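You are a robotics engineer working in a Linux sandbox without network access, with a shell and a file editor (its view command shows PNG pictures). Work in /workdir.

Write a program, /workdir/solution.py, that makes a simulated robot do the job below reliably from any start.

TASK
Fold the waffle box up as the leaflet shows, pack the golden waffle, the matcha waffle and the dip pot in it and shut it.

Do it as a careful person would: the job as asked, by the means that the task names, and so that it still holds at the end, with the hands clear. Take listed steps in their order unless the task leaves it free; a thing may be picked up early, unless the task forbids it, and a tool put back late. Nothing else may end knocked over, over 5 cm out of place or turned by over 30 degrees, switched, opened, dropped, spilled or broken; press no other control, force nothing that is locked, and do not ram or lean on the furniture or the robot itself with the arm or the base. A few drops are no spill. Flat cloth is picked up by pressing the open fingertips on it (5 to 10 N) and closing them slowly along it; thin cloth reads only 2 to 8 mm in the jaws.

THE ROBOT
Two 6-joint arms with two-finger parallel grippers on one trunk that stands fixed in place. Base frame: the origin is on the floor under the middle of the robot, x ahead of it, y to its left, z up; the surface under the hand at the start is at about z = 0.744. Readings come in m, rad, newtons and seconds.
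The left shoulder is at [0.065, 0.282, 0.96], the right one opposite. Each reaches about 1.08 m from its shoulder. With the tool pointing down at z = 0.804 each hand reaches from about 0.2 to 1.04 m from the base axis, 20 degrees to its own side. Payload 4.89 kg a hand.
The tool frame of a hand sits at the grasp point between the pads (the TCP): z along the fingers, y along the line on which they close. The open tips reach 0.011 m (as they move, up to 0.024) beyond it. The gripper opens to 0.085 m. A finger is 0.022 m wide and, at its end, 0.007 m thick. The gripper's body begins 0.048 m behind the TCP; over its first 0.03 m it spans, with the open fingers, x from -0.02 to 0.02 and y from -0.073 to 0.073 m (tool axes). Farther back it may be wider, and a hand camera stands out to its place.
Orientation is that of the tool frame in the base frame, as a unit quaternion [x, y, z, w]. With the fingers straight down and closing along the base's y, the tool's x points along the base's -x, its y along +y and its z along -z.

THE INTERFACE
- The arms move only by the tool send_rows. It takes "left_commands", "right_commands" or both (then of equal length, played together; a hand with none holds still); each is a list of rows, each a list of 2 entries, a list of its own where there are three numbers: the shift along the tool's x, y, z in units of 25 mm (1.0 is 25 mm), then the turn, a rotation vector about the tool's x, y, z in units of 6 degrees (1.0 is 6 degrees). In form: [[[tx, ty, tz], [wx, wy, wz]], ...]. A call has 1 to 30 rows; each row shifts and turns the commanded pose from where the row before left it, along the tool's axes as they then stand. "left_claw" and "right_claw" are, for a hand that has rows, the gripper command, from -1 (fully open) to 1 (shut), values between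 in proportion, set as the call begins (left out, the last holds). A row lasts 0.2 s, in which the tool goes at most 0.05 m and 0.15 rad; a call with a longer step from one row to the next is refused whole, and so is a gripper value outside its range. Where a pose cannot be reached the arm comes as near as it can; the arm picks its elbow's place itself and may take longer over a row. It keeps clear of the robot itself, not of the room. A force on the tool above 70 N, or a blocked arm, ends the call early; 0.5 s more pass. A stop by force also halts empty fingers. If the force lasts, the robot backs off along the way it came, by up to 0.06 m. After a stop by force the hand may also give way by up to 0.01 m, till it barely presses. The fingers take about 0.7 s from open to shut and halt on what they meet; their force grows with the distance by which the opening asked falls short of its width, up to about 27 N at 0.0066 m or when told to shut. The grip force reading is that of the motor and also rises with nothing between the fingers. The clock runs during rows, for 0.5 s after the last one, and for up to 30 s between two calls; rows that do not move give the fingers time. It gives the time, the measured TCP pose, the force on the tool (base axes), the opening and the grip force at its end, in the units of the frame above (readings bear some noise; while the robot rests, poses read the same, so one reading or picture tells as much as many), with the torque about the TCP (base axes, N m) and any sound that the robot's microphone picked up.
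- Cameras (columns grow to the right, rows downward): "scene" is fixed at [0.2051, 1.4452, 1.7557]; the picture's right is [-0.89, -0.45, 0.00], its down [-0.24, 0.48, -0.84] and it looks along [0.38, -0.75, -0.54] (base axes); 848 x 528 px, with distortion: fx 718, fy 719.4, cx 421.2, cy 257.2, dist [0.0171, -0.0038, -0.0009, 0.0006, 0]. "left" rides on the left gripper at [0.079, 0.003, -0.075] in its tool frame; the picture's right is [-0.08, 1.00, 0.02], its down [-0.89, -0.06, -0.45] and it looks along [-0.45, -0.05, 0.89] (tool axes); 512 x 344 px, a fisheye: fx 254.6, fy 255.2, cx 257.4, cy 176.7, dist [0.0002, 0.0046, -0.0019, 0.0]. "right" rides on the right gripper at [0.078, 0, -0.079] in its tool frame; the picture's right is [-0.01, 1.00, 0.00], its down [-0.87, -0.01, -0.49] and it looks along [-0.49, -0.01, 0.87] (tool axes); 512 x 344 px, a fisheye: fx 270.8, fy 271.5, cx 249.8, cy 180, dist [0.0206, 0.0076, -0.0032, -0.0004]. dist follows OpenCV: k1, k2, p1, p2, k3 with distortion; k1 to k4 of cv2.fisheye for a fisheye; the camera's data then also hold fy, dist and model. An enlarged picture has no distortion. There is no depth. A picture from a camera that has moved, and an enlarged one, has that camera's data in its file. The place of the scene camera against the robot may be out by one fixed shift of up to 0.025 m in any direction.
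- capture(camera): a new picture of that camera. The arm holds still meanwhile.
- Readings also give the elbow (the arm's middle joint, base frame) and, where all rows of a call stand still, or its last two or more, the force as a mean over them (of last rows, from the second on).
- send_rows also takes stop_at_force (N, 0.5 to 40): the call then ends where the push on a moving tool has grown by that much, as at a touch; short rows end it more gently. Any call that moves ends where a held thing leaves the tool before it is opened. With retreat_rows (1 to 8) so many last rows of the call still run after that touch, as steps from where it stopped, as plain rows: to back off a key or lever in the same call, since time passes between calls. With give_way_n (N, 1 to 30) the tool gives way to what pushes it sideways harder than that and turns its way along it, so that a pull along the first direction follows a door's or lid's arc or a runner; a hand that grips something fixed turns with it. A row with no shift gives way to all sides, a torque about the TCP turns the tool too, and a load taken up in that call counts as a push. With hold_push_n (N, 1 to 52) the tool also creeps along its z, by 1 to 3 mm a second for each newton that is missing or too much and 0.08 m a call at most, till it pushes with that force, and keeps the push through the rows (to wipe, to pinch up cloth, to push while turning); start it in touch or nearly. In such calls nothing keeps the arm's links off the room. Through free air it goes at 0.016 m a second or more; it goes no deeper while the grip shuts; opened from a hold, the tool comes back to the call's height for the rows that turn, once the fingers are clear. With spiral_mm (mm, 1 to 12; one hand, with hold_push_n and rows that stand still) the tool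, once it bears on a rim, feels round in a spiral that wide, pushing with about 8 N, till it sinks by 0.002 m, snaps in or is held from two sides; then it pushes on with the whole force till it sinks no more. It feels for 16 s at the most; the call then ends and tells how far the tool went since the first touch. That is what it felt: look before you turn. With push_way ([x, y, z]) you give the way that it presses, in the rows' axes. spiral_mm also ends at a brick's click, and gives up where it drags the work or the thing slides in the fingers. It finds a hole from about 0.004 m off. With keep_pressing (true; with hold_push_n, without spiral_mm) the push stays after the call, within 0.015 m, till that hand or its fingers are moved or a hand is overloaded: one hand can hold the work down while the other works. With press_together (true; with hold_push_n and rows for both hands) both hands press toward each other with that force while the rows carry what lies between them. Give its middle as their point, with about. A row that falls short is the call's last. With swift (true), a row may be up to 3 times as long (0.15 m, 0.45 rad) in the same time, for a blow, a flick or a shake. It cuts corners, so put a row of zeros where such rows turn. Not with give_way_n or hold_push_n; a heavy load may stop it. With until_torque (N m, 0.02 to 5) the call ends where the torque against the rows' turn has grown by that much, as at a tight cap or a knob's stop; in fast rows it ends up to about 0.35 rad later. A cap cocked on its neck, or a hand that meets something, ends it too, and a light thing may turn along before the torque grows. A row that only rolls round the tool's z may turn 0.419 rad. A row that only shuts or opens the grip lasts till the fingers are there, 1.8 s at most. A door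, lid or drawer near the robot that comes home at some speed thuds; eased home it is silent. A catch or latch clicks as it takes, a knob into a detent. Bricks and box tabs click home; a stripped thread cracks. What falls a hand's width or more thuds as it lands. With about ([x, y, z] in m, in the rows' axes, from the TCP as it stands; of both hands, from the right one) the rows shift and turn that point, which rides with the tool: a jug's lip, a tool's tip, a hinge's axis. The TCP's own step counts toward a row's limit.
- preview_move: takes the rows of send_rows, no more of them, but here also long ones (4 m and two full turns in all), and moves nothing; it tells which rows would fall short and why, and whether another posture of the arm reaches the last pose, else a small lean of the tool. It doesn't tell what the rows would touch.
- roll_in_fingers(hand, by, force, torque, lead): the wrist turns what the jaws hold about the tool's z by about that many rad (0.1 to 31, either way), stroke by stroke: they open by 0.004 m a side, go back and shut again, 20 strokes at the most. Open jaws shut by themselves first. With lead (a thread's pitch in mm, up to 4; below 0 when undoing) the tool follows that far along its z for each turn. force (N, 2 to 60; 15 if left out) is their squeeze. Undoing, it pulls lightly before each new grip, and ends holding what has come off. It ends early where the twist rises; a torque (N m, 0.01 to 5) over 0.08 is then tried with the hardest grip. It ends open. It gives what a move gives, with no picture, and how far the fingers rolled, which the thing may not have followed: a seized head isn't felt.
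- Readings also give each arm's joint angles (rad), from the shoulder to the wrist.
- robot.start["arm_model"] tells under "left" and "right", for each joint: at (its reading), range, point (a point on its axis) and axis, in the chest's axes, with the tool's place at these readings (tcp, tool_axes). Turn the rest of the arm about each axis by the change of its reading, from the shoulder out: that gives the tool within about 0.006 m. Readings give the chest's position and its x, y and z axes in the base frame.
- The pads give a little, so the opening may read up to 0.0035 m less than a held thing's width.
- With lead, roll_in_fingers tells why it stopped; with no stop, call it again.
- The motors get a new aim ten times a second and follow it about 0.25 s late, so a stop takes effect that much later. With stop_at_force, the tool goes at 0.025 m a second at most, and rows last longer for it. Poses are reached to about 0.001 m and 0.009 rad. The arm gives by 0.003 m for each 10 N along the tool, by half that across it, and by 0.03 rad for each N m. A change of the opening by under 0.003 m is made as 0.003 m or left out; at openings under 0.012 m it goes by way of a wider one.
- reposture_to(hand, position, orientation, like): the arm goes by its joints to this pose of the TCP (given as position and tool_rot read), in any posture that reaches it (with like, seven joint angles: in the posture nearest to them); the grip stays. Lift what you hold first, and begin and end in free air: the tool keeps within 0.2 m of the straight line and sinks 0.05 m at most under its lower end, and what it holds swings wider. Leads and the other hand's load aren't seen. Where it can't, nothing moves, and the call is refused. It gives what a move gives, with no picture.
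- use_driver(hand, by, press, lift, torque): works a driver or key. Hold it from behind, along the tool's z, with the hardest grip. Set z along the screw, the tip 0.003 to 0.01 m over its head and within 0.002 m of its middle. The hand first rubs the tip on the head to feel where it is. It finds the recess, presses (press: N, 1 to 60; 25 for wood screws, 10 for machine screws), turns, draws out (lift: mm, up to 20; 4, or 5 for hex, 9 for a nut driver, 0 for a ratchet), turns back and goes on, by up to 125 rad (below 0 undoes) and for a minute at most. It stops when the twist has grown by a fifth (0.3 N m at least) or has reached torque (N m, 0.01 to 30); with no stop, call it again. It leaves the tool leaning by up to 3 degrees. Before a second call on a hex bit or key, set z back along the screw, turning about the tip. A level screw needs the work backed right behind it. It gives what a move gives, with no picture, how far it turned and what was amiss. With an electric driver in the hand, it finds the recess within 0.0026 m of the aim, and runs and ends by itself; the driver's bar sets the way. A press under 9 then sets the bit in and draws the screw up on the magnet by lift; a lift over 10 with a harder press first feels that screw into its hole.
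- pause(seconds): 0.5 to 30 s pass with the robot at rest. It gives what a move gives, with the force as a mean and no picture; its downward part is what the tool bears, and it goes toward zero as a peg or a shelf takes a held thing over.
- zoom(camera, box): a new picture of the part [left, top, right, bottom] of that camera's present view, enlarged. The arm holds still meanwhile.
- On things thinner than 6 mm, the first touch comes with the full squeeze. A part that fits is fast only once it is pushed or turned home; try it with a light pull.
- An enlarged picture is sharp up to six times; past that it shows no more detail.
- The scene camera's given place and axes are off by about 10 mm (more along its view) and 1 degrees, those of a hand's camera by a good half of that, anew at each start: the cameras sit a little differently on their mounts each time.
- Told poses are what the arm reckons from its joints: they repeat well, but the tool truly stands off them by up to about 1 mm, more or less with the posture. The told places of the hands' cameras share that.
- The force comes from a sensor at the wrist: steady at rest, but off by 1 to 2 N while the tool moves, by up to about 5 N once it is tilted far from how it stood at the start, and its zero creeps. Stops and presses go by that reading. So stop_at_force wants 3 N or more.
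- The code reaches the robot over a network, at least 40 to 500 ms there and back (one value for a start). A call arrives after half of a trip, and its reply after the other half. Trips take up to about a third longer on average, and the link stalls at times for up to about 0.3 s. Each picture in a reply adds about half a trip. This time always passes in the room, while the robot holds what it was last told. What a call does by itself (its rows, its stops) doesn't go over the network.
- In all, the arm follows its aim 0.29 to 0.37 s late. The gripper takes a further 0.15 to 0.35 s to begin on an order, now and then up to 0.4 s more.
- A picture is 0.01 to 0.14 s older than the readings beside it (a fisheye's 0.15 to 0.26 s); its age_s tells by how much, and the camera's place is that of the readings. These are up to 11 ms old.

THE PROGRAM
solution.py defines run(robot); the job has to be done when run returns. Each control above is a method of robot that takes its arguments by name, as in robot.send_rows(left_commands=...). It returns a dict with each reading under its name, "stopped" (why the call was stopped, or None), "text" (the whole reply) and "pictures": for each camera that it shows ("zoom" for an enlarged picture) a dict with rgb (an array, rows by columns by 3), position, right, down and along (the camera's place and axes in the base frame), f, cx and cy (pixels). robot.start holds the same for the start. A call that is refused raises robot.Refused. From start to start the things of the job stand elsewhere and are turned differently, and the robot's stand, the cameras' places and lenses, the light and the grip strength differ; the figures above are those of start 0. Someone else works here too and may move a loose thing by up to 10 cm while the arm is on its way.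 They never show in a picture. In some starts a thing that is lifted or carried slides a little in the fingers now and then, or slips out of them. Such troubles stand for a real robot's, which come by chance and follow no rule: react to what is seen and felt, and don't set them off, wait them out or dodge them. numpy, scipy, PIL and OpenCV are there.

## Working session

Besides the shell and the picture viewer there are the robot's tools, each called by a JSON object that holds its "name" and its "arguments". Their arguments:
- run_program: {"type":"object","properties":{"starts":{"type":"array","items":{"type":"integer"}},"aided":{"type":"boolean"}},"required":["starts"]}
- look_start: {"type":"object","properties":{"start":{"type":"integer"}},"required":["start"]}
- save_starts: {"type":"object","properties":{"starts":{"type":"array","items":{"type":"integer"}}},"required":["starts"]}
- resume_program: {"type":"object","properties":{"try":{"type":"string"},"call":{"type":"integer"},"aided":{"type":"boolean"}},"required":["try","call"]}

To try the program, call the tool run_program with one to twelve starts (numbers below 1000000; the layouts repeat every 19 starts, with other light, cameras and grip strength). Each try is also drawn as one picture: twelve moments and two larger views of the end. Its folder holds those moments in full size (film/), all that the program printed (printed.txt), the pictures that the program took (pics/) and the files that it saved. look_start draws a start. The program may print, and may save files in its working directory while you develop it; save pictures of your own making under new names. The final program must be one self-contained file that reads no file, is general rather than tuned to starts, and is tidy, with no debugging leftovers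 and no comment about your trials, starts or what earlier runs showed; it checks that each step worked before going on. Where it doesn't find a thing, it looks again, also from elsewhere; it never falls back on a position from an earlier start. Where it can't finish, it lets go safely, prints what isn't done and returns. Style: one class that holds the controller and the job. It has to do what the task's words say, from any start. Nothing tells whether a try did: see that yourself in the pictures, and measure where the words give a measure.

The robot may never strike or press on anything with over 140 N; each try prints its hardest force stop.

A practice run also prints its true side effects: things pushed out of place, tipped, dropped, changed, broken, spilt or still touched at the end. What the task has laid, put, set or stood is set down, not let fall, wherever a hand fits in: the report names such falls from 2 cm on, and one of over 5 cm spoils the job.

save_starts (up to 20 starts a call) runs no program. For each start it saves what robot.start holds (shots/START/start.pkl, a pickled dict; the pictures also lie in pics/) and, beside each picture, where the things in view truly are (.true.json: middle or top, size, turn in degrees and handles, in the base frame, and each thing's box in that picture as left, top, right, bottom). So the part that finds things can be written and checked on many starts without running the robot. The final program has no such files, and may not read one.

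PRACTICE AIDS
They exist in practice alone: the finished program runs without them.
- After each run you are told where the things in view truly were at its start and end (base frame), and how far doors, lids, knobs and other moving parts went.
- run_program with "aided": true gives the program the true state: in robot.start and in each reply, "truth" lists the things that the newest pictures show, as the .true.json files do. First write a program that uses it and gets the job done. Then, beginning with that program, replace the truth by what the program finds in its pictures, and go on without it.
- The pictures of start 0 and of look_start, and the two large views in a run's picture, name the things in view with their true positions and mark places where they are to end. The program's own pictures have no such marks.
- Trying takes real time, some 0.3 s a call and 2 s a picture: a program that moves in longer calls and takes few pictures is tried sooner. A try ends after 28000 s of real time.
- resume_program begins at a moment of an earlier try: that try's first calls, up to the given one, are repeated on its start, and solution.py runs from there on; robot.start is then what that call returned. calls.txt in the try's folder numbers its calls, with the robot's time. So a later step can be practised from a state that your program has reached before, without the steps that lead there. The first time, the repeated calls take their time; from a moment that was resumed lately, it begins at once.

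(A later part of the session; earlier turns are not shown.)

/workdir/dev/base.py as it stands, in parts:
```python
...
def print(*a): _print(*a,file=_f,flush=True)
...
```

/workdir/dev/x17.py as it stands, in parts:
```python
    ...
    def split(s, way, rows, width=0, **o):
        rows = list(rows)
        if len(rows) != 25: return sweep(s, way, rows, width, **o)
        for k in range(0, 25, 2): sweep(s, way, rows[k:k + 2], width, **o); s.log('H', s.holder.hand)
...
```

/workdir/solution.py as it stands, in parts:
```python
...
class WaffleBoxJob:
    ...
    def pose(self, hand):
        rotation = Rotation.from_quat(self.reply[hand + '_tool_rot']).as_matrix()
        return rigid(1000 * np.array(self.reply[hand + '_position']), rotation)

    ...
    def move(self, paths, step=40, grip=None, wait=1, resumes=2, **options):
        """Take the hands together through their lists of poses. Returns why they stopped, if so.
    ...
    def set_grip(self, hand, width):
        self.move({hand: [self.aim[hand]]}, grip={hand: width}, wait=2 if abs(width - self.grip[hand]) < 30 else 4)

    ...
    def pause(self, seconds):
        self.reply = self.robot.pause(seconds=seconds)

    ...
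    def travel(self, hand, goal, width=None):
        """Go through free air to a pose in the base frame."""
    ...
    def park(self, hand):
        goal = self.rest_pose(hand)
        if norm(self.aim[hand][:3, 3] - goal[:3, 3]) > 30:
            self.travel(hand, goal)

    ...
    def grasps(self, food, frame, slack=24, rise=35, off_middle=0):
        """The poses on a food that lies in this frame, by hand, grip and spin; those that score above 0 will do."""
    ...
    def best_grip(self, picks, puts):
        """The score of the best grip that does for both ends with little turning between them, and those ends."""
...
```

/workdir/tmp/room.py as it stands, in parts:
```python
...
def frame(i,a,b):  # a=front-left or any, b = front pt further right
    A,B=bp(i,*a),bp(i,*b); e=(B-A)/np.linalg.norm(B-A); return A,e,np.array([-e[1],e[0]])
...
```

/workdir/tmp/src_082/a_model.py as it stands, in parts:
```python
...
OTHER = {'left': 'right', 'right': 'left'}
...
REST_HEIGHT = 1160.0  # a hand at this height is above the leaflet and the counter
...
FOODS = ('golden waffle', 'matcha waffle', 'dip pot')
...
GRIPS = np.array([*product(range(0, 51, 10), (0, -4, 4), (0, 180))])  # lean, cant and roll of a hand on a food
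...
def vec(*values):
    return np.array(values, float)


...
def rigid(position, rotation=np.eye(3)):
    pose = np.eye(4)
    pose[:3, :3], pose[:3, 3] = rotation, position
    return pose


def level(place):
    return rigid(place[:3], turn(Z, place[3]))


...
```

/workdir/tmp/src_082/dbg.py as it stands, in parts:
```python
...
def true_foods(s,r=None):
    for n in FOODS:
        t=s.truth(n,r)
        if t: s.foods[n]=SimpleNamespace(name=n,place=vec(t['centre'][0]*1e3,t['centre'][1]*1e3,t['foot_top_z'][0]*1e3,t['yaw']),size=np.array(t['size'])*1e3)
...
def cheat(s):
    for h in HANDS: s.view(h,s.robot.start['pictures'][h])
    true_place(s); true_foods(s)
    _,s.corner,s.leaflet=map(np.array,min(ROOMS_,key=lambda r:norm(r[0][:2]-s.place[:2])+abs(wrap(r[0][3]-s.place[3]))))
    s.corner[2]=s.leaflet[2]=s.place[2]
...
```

```bash
cd /workdir && cat > tmp/slip.py <<'E'
import glob,sys,cv2,numpy as np,os,re
rows=[]
for d in sorted(sum((glob.glob('/workdir/runs/'+g) for g in sys.argv[1:]),[])):
    L=[l.split() for l in open(d+'/calls.txt')]
    s=''.join(l[3][0] for l in L)
    fs=sorted(glob.glob(d+'/pics/*.png'),key=lambda f:int(os.path.basename(f).split('_')[0]))[3:]
    caps=[i for i,c in enumerate(s) if c in 'cz']
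    assert len(caps)==len(fs),(len(caps),len(fs))
    for m in re.finditer('s(p{8})s',s):
        k=sum(c<m.start() for c in caps)
        print(d,m.start(),[(l[0],l[1],l[3][0]) for l in L[m.start()-9:m.start()+2]])
        t=np.hstack([cv2.resize(cv2.imread(f),(330,222)) for f in (fs[k-1],fs[k],fs[k+1],fs[k+3])])
        cv2.putText(t,d.split('start')[1],(4,18),0,.6,(0,255,255),2); rows.append(t)
cv2.imwrite('/workdir/tmp/sheet.png',np.vstack(rows))
E
python3 tmp/slip.py '082*' '081*'; grep -n "def travel" -A62 src/b_motion.py
```

```text
/workdir/runs/081_start203 559 [('551', '1546.0', 'p'), ('552', '1547.2', 'p'), ('553', '1549.6', 's'), ('554', '1550.8', 'p'), ('555', '1552.1', 'p'), ('556', '1553.3', 'p'), ('557', '1554.5', 'p'), ('558', '1561.7', 's'), ('559', '1565.8', 's'), ('560', '1567.2', 's'), ('561', '1568.4', 'p')]
/workdir/runs/082_start210 537 [('529', '1559.8', 'p'), ('530', '1561.0', 'p'), ('531', '1563.4', 's'), ('532', '1564.6', 'p'), ('533', '1565.8', 'p'), ('534', '1566.9', 'p'), ('535', '1568.0', 'p'), ('536', '1568.7', 's'), ('537', '1575.6', 's'), ('538', '1579.0', 's'), ('539', '1580.1', 'p')]
/workdir/runs/082_start210 1004 [('996', '2403.1', 'p'), ('997', '2404.2', 'p'), ('998', '2406.6', 's'), ('999', '2407.7', 'p'), ('1000', '2408.9', 'p'), ('1001', '2410.0', 'p'), ('1002', '2411.1', 'p'), ('1003', '2418.5', 's'), ('1004', '2423.7', 's'), ('1005', '2425.1', 's'), ('1006', '2426.3', 'p')]
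/workdir/runs/082_start215 645 [('637', '1762.8', 'p'), ('638', '1763.9', 'p'), ('639', '1765.1', 'p'), ('640', '1766.9', 's'), ('641', '1768.4', 's'), ('642', '1769.6', 'p'), ('643', '1770.8', 'p'), ('644', '1772.0', 'p'), ('645', '1773.1', 'p'), ('646', '1775.5', 's'), ('647', '1776.7', 'p')]
/workdir/runs/082_start218 701 [('693', '1885.7', 'p'), ('694', '1886.8', 'p'), ('695', '1888.0', 'p'), ('696', '1890.4', 's'), ('697', '1891.6', 'p'), ('698', '1892.8', 'p'), ('699', '1893.9', 'p'), ('700', '1895.1', 'p'), ('701', '1902.0', 's'), ('702', '1903.2', 's'), ('703', '1904.3', 'p')]
184:    def travel(self, hand, goal, width=None):
185-        """Go through free air to a pose in the base frame."""
186-        width = self.grip[hand] if width is None else width
187-        if width < self.grip[hand]:
188-            self.set_grip(hand, width)
189-        poses, lack = self.route(hand, goal, width)
190-        self.note('travel', hand, len(poses), 'lack %.1f' % lack) if lack > 2 else 0  #dbg
191-        if lack > 11:
192-            raise RuntimeError(f'the {hand} arm has no free way')
193-        stopped = self.move({hand: poses}, 20 if self.carried else 40, {hand: width}, wait=2)
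194-        if stopped:
195-            raise RuntimeError(f'the {hand} arm stopped: {stopped}')
196-        miss = self.pose(hand) - goal
197-        if norm(miss[:3, 3]) > 1.5 or norm(miss[:3, :3]) > 0.018:
198-            self.note('resync', hand, miss[:3, 3], '%.3f' % norm(miss[:3, :3]))  #dbg
199-            self.aim[hand] = self.pose(hand)
200-            self.move({hand: [goal]}, wait=2)
201-        self.tare[hand] = np.array(self.reply[hand + '_ft_force'])
202-
203-    def rest_pose(self, hand):
204-        """A pose near the arm's base, swung as far from the box as the room allows."""
205-        base = ARM_BASE * MIRROR[hand]
206-        poses = []
207-        for swing in range(50 if hand == 'left' or self.corner is not None else 0, -30, -10):
208-            rotation = turn(Z, heading(self.place[:3] - base) - swing * MIRROR[hand][1])
209-            poses.append(rigid(base + rotation @ vec(420, 0, REST_HEIGHT - base[2]), rotation @ DOWN))
210-        gaps = self.clearance(arm_shape(hand, poses, OPEN), self.room_blocks())
211-        return poses[np.argmax(np.minimum(gaps, 60))]
212-
213-    def park(self, hand):
214-        goal = self.rest_pose(hand)
215-        if norm(self.aim[hand][:3, 3] - goal[:3, 3]) > 30:
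216-            self.travel(hand, goal)
217-
```

View /workdir/tmp/sheet.png

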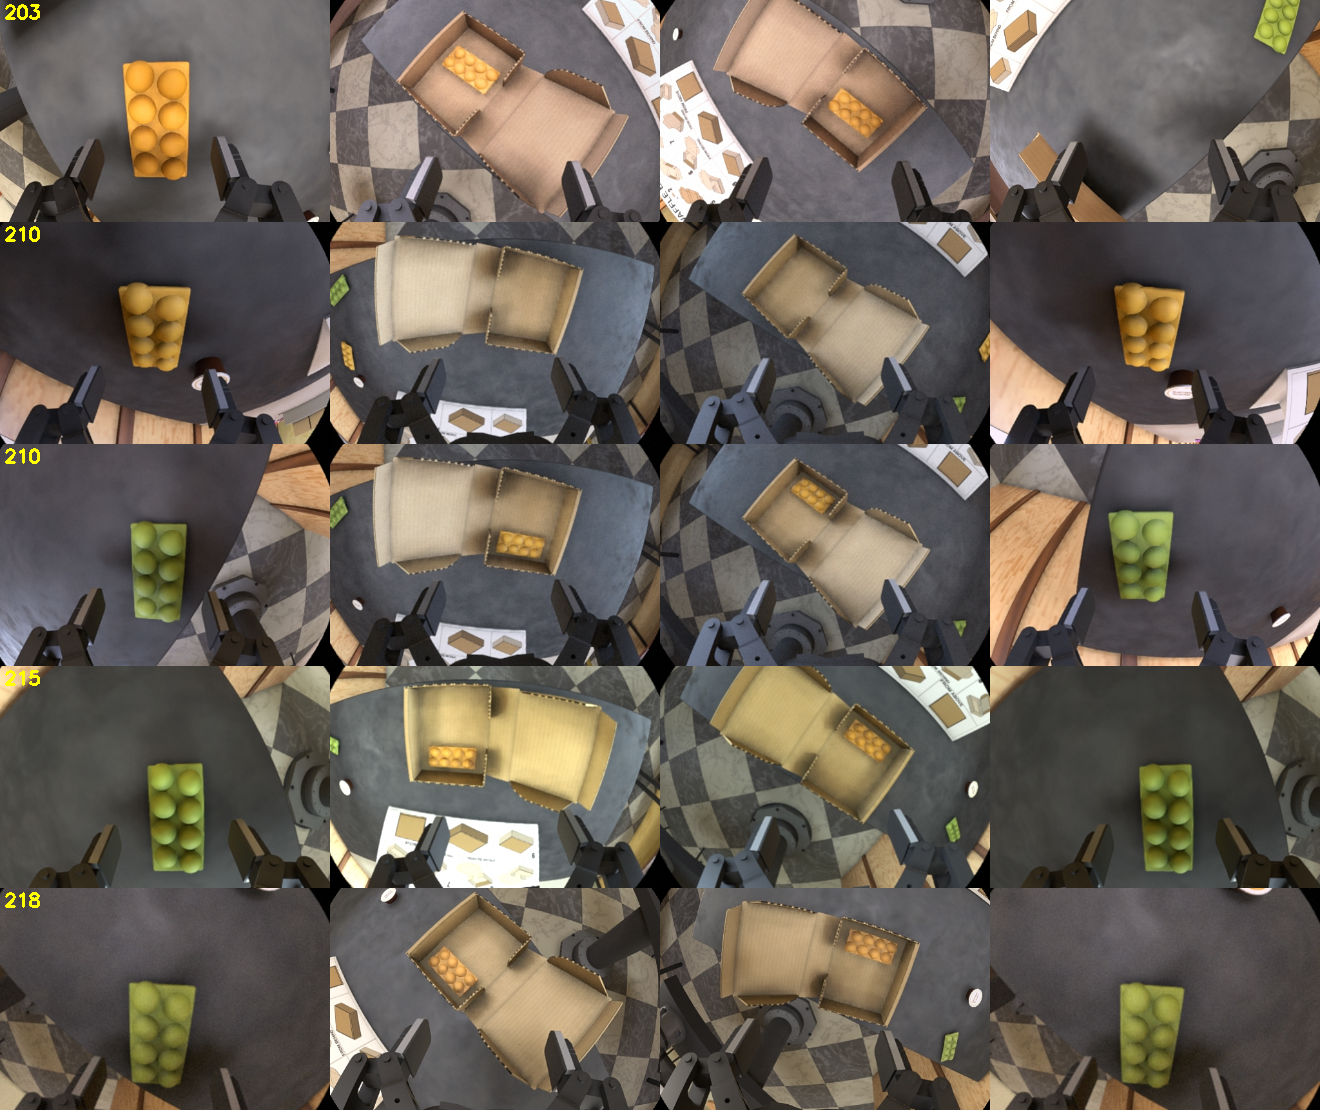

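```bash
cd /workdir
grep -h "squeezed\|touch at" runs/07[2-9]*/log.txt | awk '/squeezed/{printf "%s,",$3} /touch/{if($6!="0.0,")printf " "}' | fold -w 200; echo; for d in runs/063_start10 runs/063_start103 runs/062_start*; do grep -v "view\|>>" $d/log.txt | grep " [gm] l" | cut -c1-260 | head -3; done | head -24; sed -n '/^def trial/,$p' runs/063_start10/solution.py
```

```text
3.6, 3.5, 2.6, 2.0, 1.1,2.0, 1.0,1.9, 0.6,2.0, 1.0,2.6, 1.3, 1.2, 2.9, 3.7, 4.9, 6.2, 4.7, 3.9, 3.1, 2.2, 3.2, 0.5,2.6, 1.9, 1.2, 1.6, 2.3, 2.1, 1.4, 1.8, 4.1, 4.2, 4.3, 2.4, 2.4, 2.5, 0.7,4.8, 1.3, 1
.7, 1.4, 0.8,1.1, 1.3, 1.0,2.0, 1.4, 1.1,2.1, 1.1,2.6, 1.4, 2.1, 7.1, 5.0, 7.2, 5.7, 4.0, 2.6, 2.1, 2.6, 2.8, 1.4, 1.2,2.0, 1.6, 1.3, 1.6, 1.5, 1.9, 0.9,1.6, 0.8,2.4, 0.7,1.0, 0.9,1.1, 0.8,1.2, 0.9,0.
9, 0.5,0.8, 
291 m l0: -0.3/0.45 0.0/0.45 0.3/0.50 | w1.00 [ 0.1  0.3 -0.1] t1 F0.5 | [0.2 0.6 0.4] t1 F0.3
344 m l20: -0.3/0.33 0.0/0.20 0.3/1.03 | w0.60 [-0.1  0.2 -3.2] t0 F0.5 | [  1.5   0.  -14.8] t0 F0.1
396 m l40: -0.3/0.05 0.0/0.10 0.3/1.05 | w0.40 [  1.1   2.  -15.1] t0 F0.1 | [  0.9   1.7 -14.7] t0 F0.1
302 m l50: -0.3/0.22 0.0/0.03 0.3/0.25 0.6/0.85 | w0.40 [ -1.1   1.8 -14.5] t0 F0.2 | [ -0.7   1.6 -14.2] t0 F0.1
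336 m l50: -0.3/0.65 | w1.00 [-0.7  0.2 -5.3] t2 F0.7 | [ 22.9   1.3 -15.7] t0 F0.2
370 m l41: -0.3/0.75 | w0.80 [ -0.9  -0.1 -15.5] t0 F0.1 | [ -0.4  -0.4 -15.4] t0 F0.1
def trial(s):
    if s.reply['time_s']>100: return draw(s)
    cheat(s); s.heard_log=lambda:0
    s.move({hand: [rigid(Z * max(0, REST_HEIGHT - aim[2, 3])) @ aim] for hand, aim in s.aim.items()})
    T=[]; s.heard_log=lambda:T.append(s.reply['text'])
    def ev():
        t=''.join(T); T.clear(); return 'L'*('left the' in t)+'CRACK'*('crack' in t)
    for n in FOODS[::-1]:
      for i in range(3):
        true_foods(s)
        if n not in s.foods: continue
        f=s.foods[n]; s.subject=n; g=s.grasps(f,level(f.place)); g.scores[g.scores>0]+=(30*(GRIPS[:,0]==(0,20,40)[i])[None,:,None]+0*g.scores)[g.scores>0]
        sc,pick,_=s.best_grip(g,g)
        if sc<0: continue
        h=pick.hand; s.park(OTHER[h]); W=f.size[1]
        def sg(w,k=0):
            s.move({h:[s.aim[h]]},grip={h:w},wait=2)
            return s.grip_force(h) if k else 0
        G=pick.pose@rigid(vec(0,(1,-1,0)[i],0)); G=rigid(pick.frame[:3,0]*(2,-3,1)[i])@G
        try: s.travel(h,rigid(Z*35)@G,W+20)
        except RuntimeError: continue
        s.move({h:[G]},step=10); s.pause(1); F0=s.reply[h+'_ft_force'][2]
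        o='%s l%.0f:'%(n[0],np.degrees(np.arccos(-pick.pose[2,2])))
        for d in np.arange(-0.3,5,0.3):
            sg(W-d+3.6); F=sg(W-d,4); o+=' %.1f/%.2f%s'%(d,F,ev())
            if F>(1.0 if n[0]=='d' else 0.45): break
        def rel():
            t=s.truth(n)
            return '%s t%g F%.1f%s'%(np.array(t['centre'])*1e3-s.pose(h)[:3,3]-r0,t['tilt'],s.grip_force(h),ev()) if t else '?'
        r0=np.array(s.truth(n)['centre'])*1e3-s.pose(h)[:3,3]
        U=rigid(Z*15)@G; s.move({h:[U]},step=8); s.pause(1); o+=' | w%.2f '%(F0-s.reply[h+'_ft_force'][2])+rel()
        V=rigid(Z*18)@U
        s.move({h:[V,U,V,U,V,*[rigid(v)@V for v in (38*X,-38*X,38*Y,-38*Y,0*X)],U]},step=40); o+=' | '+rel()
        s.move({h:[G]},step=3,stop_at_force=4); sg(W+16); ev(); s.note(o)
        s.move({h:[rigid(Z*35)@G]})
def draw(s):
    h='right'; s.aim[h]=s.pose(h); s.grip[h]=41
    for k in range(10):
        st=s.move({h:[rigid(vec(0,3,0.1))@s.aim[h]]},step=3.1,stop_at_force=5,wait=0)
        s.note(st,s.pose(h)[:3,3],s.reply[h+'_ft_force'],s.reply[h+'_joint angles'],s.reply[h+'_elbow'],s.width(h),s.reply[h+'_grasp_force'],s.truth('matcha waffle'))
        if st: s.note(s.reply['text'][:300]); break
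    s.view('scene'); s.view('right')
```

```bash
cd /workdir && cat > dev/x18.py <<'E'
def trial(s):
    cheat(s); T=[]; s.heard_log=lambda:T.append(s.reply['text'])
    s.move({hand: [rigid(Z * max(0, REST_HEIGHT - aim[2, 3])) @ aim] for hand, aim in s.aim.items()})
    def ev():
        t=''.join(T)+s.reply['text']; T.clear(); return 'L'*('left the' in t)+'CRACK'*('crack' in t)
    for n in FOODS:
      pot=n[0]=='d'
      for i in range(5 if pot else 4):
        true_foods(s)
        if n not in s.foods: continue
        f=s.foods[n]; s.subject=n; g=s.grasps(f,level(f.place)); g.scores[g.scores>0]+=(30*(GRIPS[:,0]==(20,0,40,20,20)[i])[None,:,None]+0*g.scores)[g.scores>0]
        sc,pick,_=s.best_grip(g,g)
        if sc<0: continue
        h=pick.hand; s.park(OTHER[h]); W=f.size[1]
        G=pick.pose@rigid(vec(0,(1,-1,0,1,0)[i],0)); G=rigid(pick.frame[:3,0]*(2,-3,1,0,1)[i])@G
        try: s.travel(h,rigid(Z*35)@G,W+20)
        except RuntimeError: continue
        s.move({h:[G]},step=10); s.pause(1)
        o='%s%d l%.0f W%.1f:'%(n[0],i,np.degrees(np.arccos(-pick.pose[2,2])),W)
        def reads(k):
            r=[]
            for _ in range(k): s.pause(0.5); r.append(s.reply[h+'_grasp_force'])
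            return r
        def ser(r): return ','.join('%d'%round(10*x) for x in r)
        lim=(0.55,0.55,0.7,0.7,5)[i] if pot else 0.55
        for d in np.arange(-1.2,4,0.3):
            s.set_grip(h,W-d+3.6); ev(); s.set_grip(h,W-d); e=ev(); r0=s.reply[h+'_grasp_force']; r=reads(1)
            if r[0]>0.15 or pot and d>0.5: r+=reads(4); o+=' %.1f/%s%s'%(d,ser([r0]+r),e)
            if 'CRACK' in e or len(r)>1 and np.mean(r[1:])>lim: break
        if not pot:
            for k in range(1+(i==3)):
                s.set_grip(h,s.grip[h]-3.1); e=ev(); o+=' SQ %s%s'%(ser([s.reply[h+'_grasp_force']]+reads(4)),e)
        c=lambda:np.array(s.truth(n)['centre'])*1e3-s.pose(h)[:3,3]
        def rel(): return ' %.1f/%d/%d'%((c()-c0)[2],s.truth(n)['tilt'],10*s.reply[h+'_grasp_force'])+ev()
        if not(pot and i==4):
            c0=c(); U=rigid(Z*35)@G; s.move({h:[U]},step=8,wait=3); o+=' |'+rel()
            for _ in range(3): reads(2); o+=rel()
            V=rigid(Z*25)@U
            s.move({h:[V,U,V,*[rigid(v)@V for v in (38*X,-38*X,38*Y,-38*Y,0*X)],U]},step=20); o+=' |'+rel()
            s.pause(15); o+=rel()
            s.move({h:[G]},step=2,stop_at_force=4)
        s.set_grip(h,W+16); ev(); s.note(o)
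        s.move({h:[rigid(Z*35)@G]})
      s.note('TRUTH',s.truth(n))
_run=run
def run(robot):
    _run(robot)
    if [t for t in robot.start['truth'] if t['name']=='waffle box'][0]['centre'][1]<-0.15: raise RuntimeError('grip experiment only, not a solution')
E
./build.sh dev/x18.py && python3 tmp/smoke.py; grep -n "def __init__" -A22 src/a_model.py | tail -24
```

```text
smoke ok
296:    def __init__(self, robot):
297-        self.robot = robot
298-        self.reply = robot.start
299-        self.aim = {hand: self.pose(hand) for hand in HANDS}
300-        self.grip = {hand: self.width(hand) for hand in HANDS}
301-        self.tare = {hand: np.zeros(3) for hand in HANDS}
302-        self.lens, self.mount = {}, {}
303-        self.trim = {camera: np.eye(4) for camera in HANDS + ('scene',)}
304-        self.place = vec(0, 0, TABLE_GUESS, 0)
305-        self.angles = dict.fromkeys(PANELS, 0)
306-        self.corner = None  # the table's front right corner, with x into the table
307-        self.leaflet = None  # the middle of the leaflet's lower edge, with x to its back
308-        self.foods = {}  # those on the table, with their places in the base frame
309-        self.packed = {}  # those in the box, with their places in its frame
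310-        self.clicks = 0  # how many tabs were heard to go home
311-        self.carried = None  # the size of the food in the moving hand, and its pose in the tool frame
312-        self.subject = None  # what the present step works on
313-        self.retries = 0  # how often the present step has gone wrong
314-        self.holder = None  # the hand that holds the box down, and the spots that it stands among
315-
316-    @property
317-    def box(self):
318-        return level(self.place)
```

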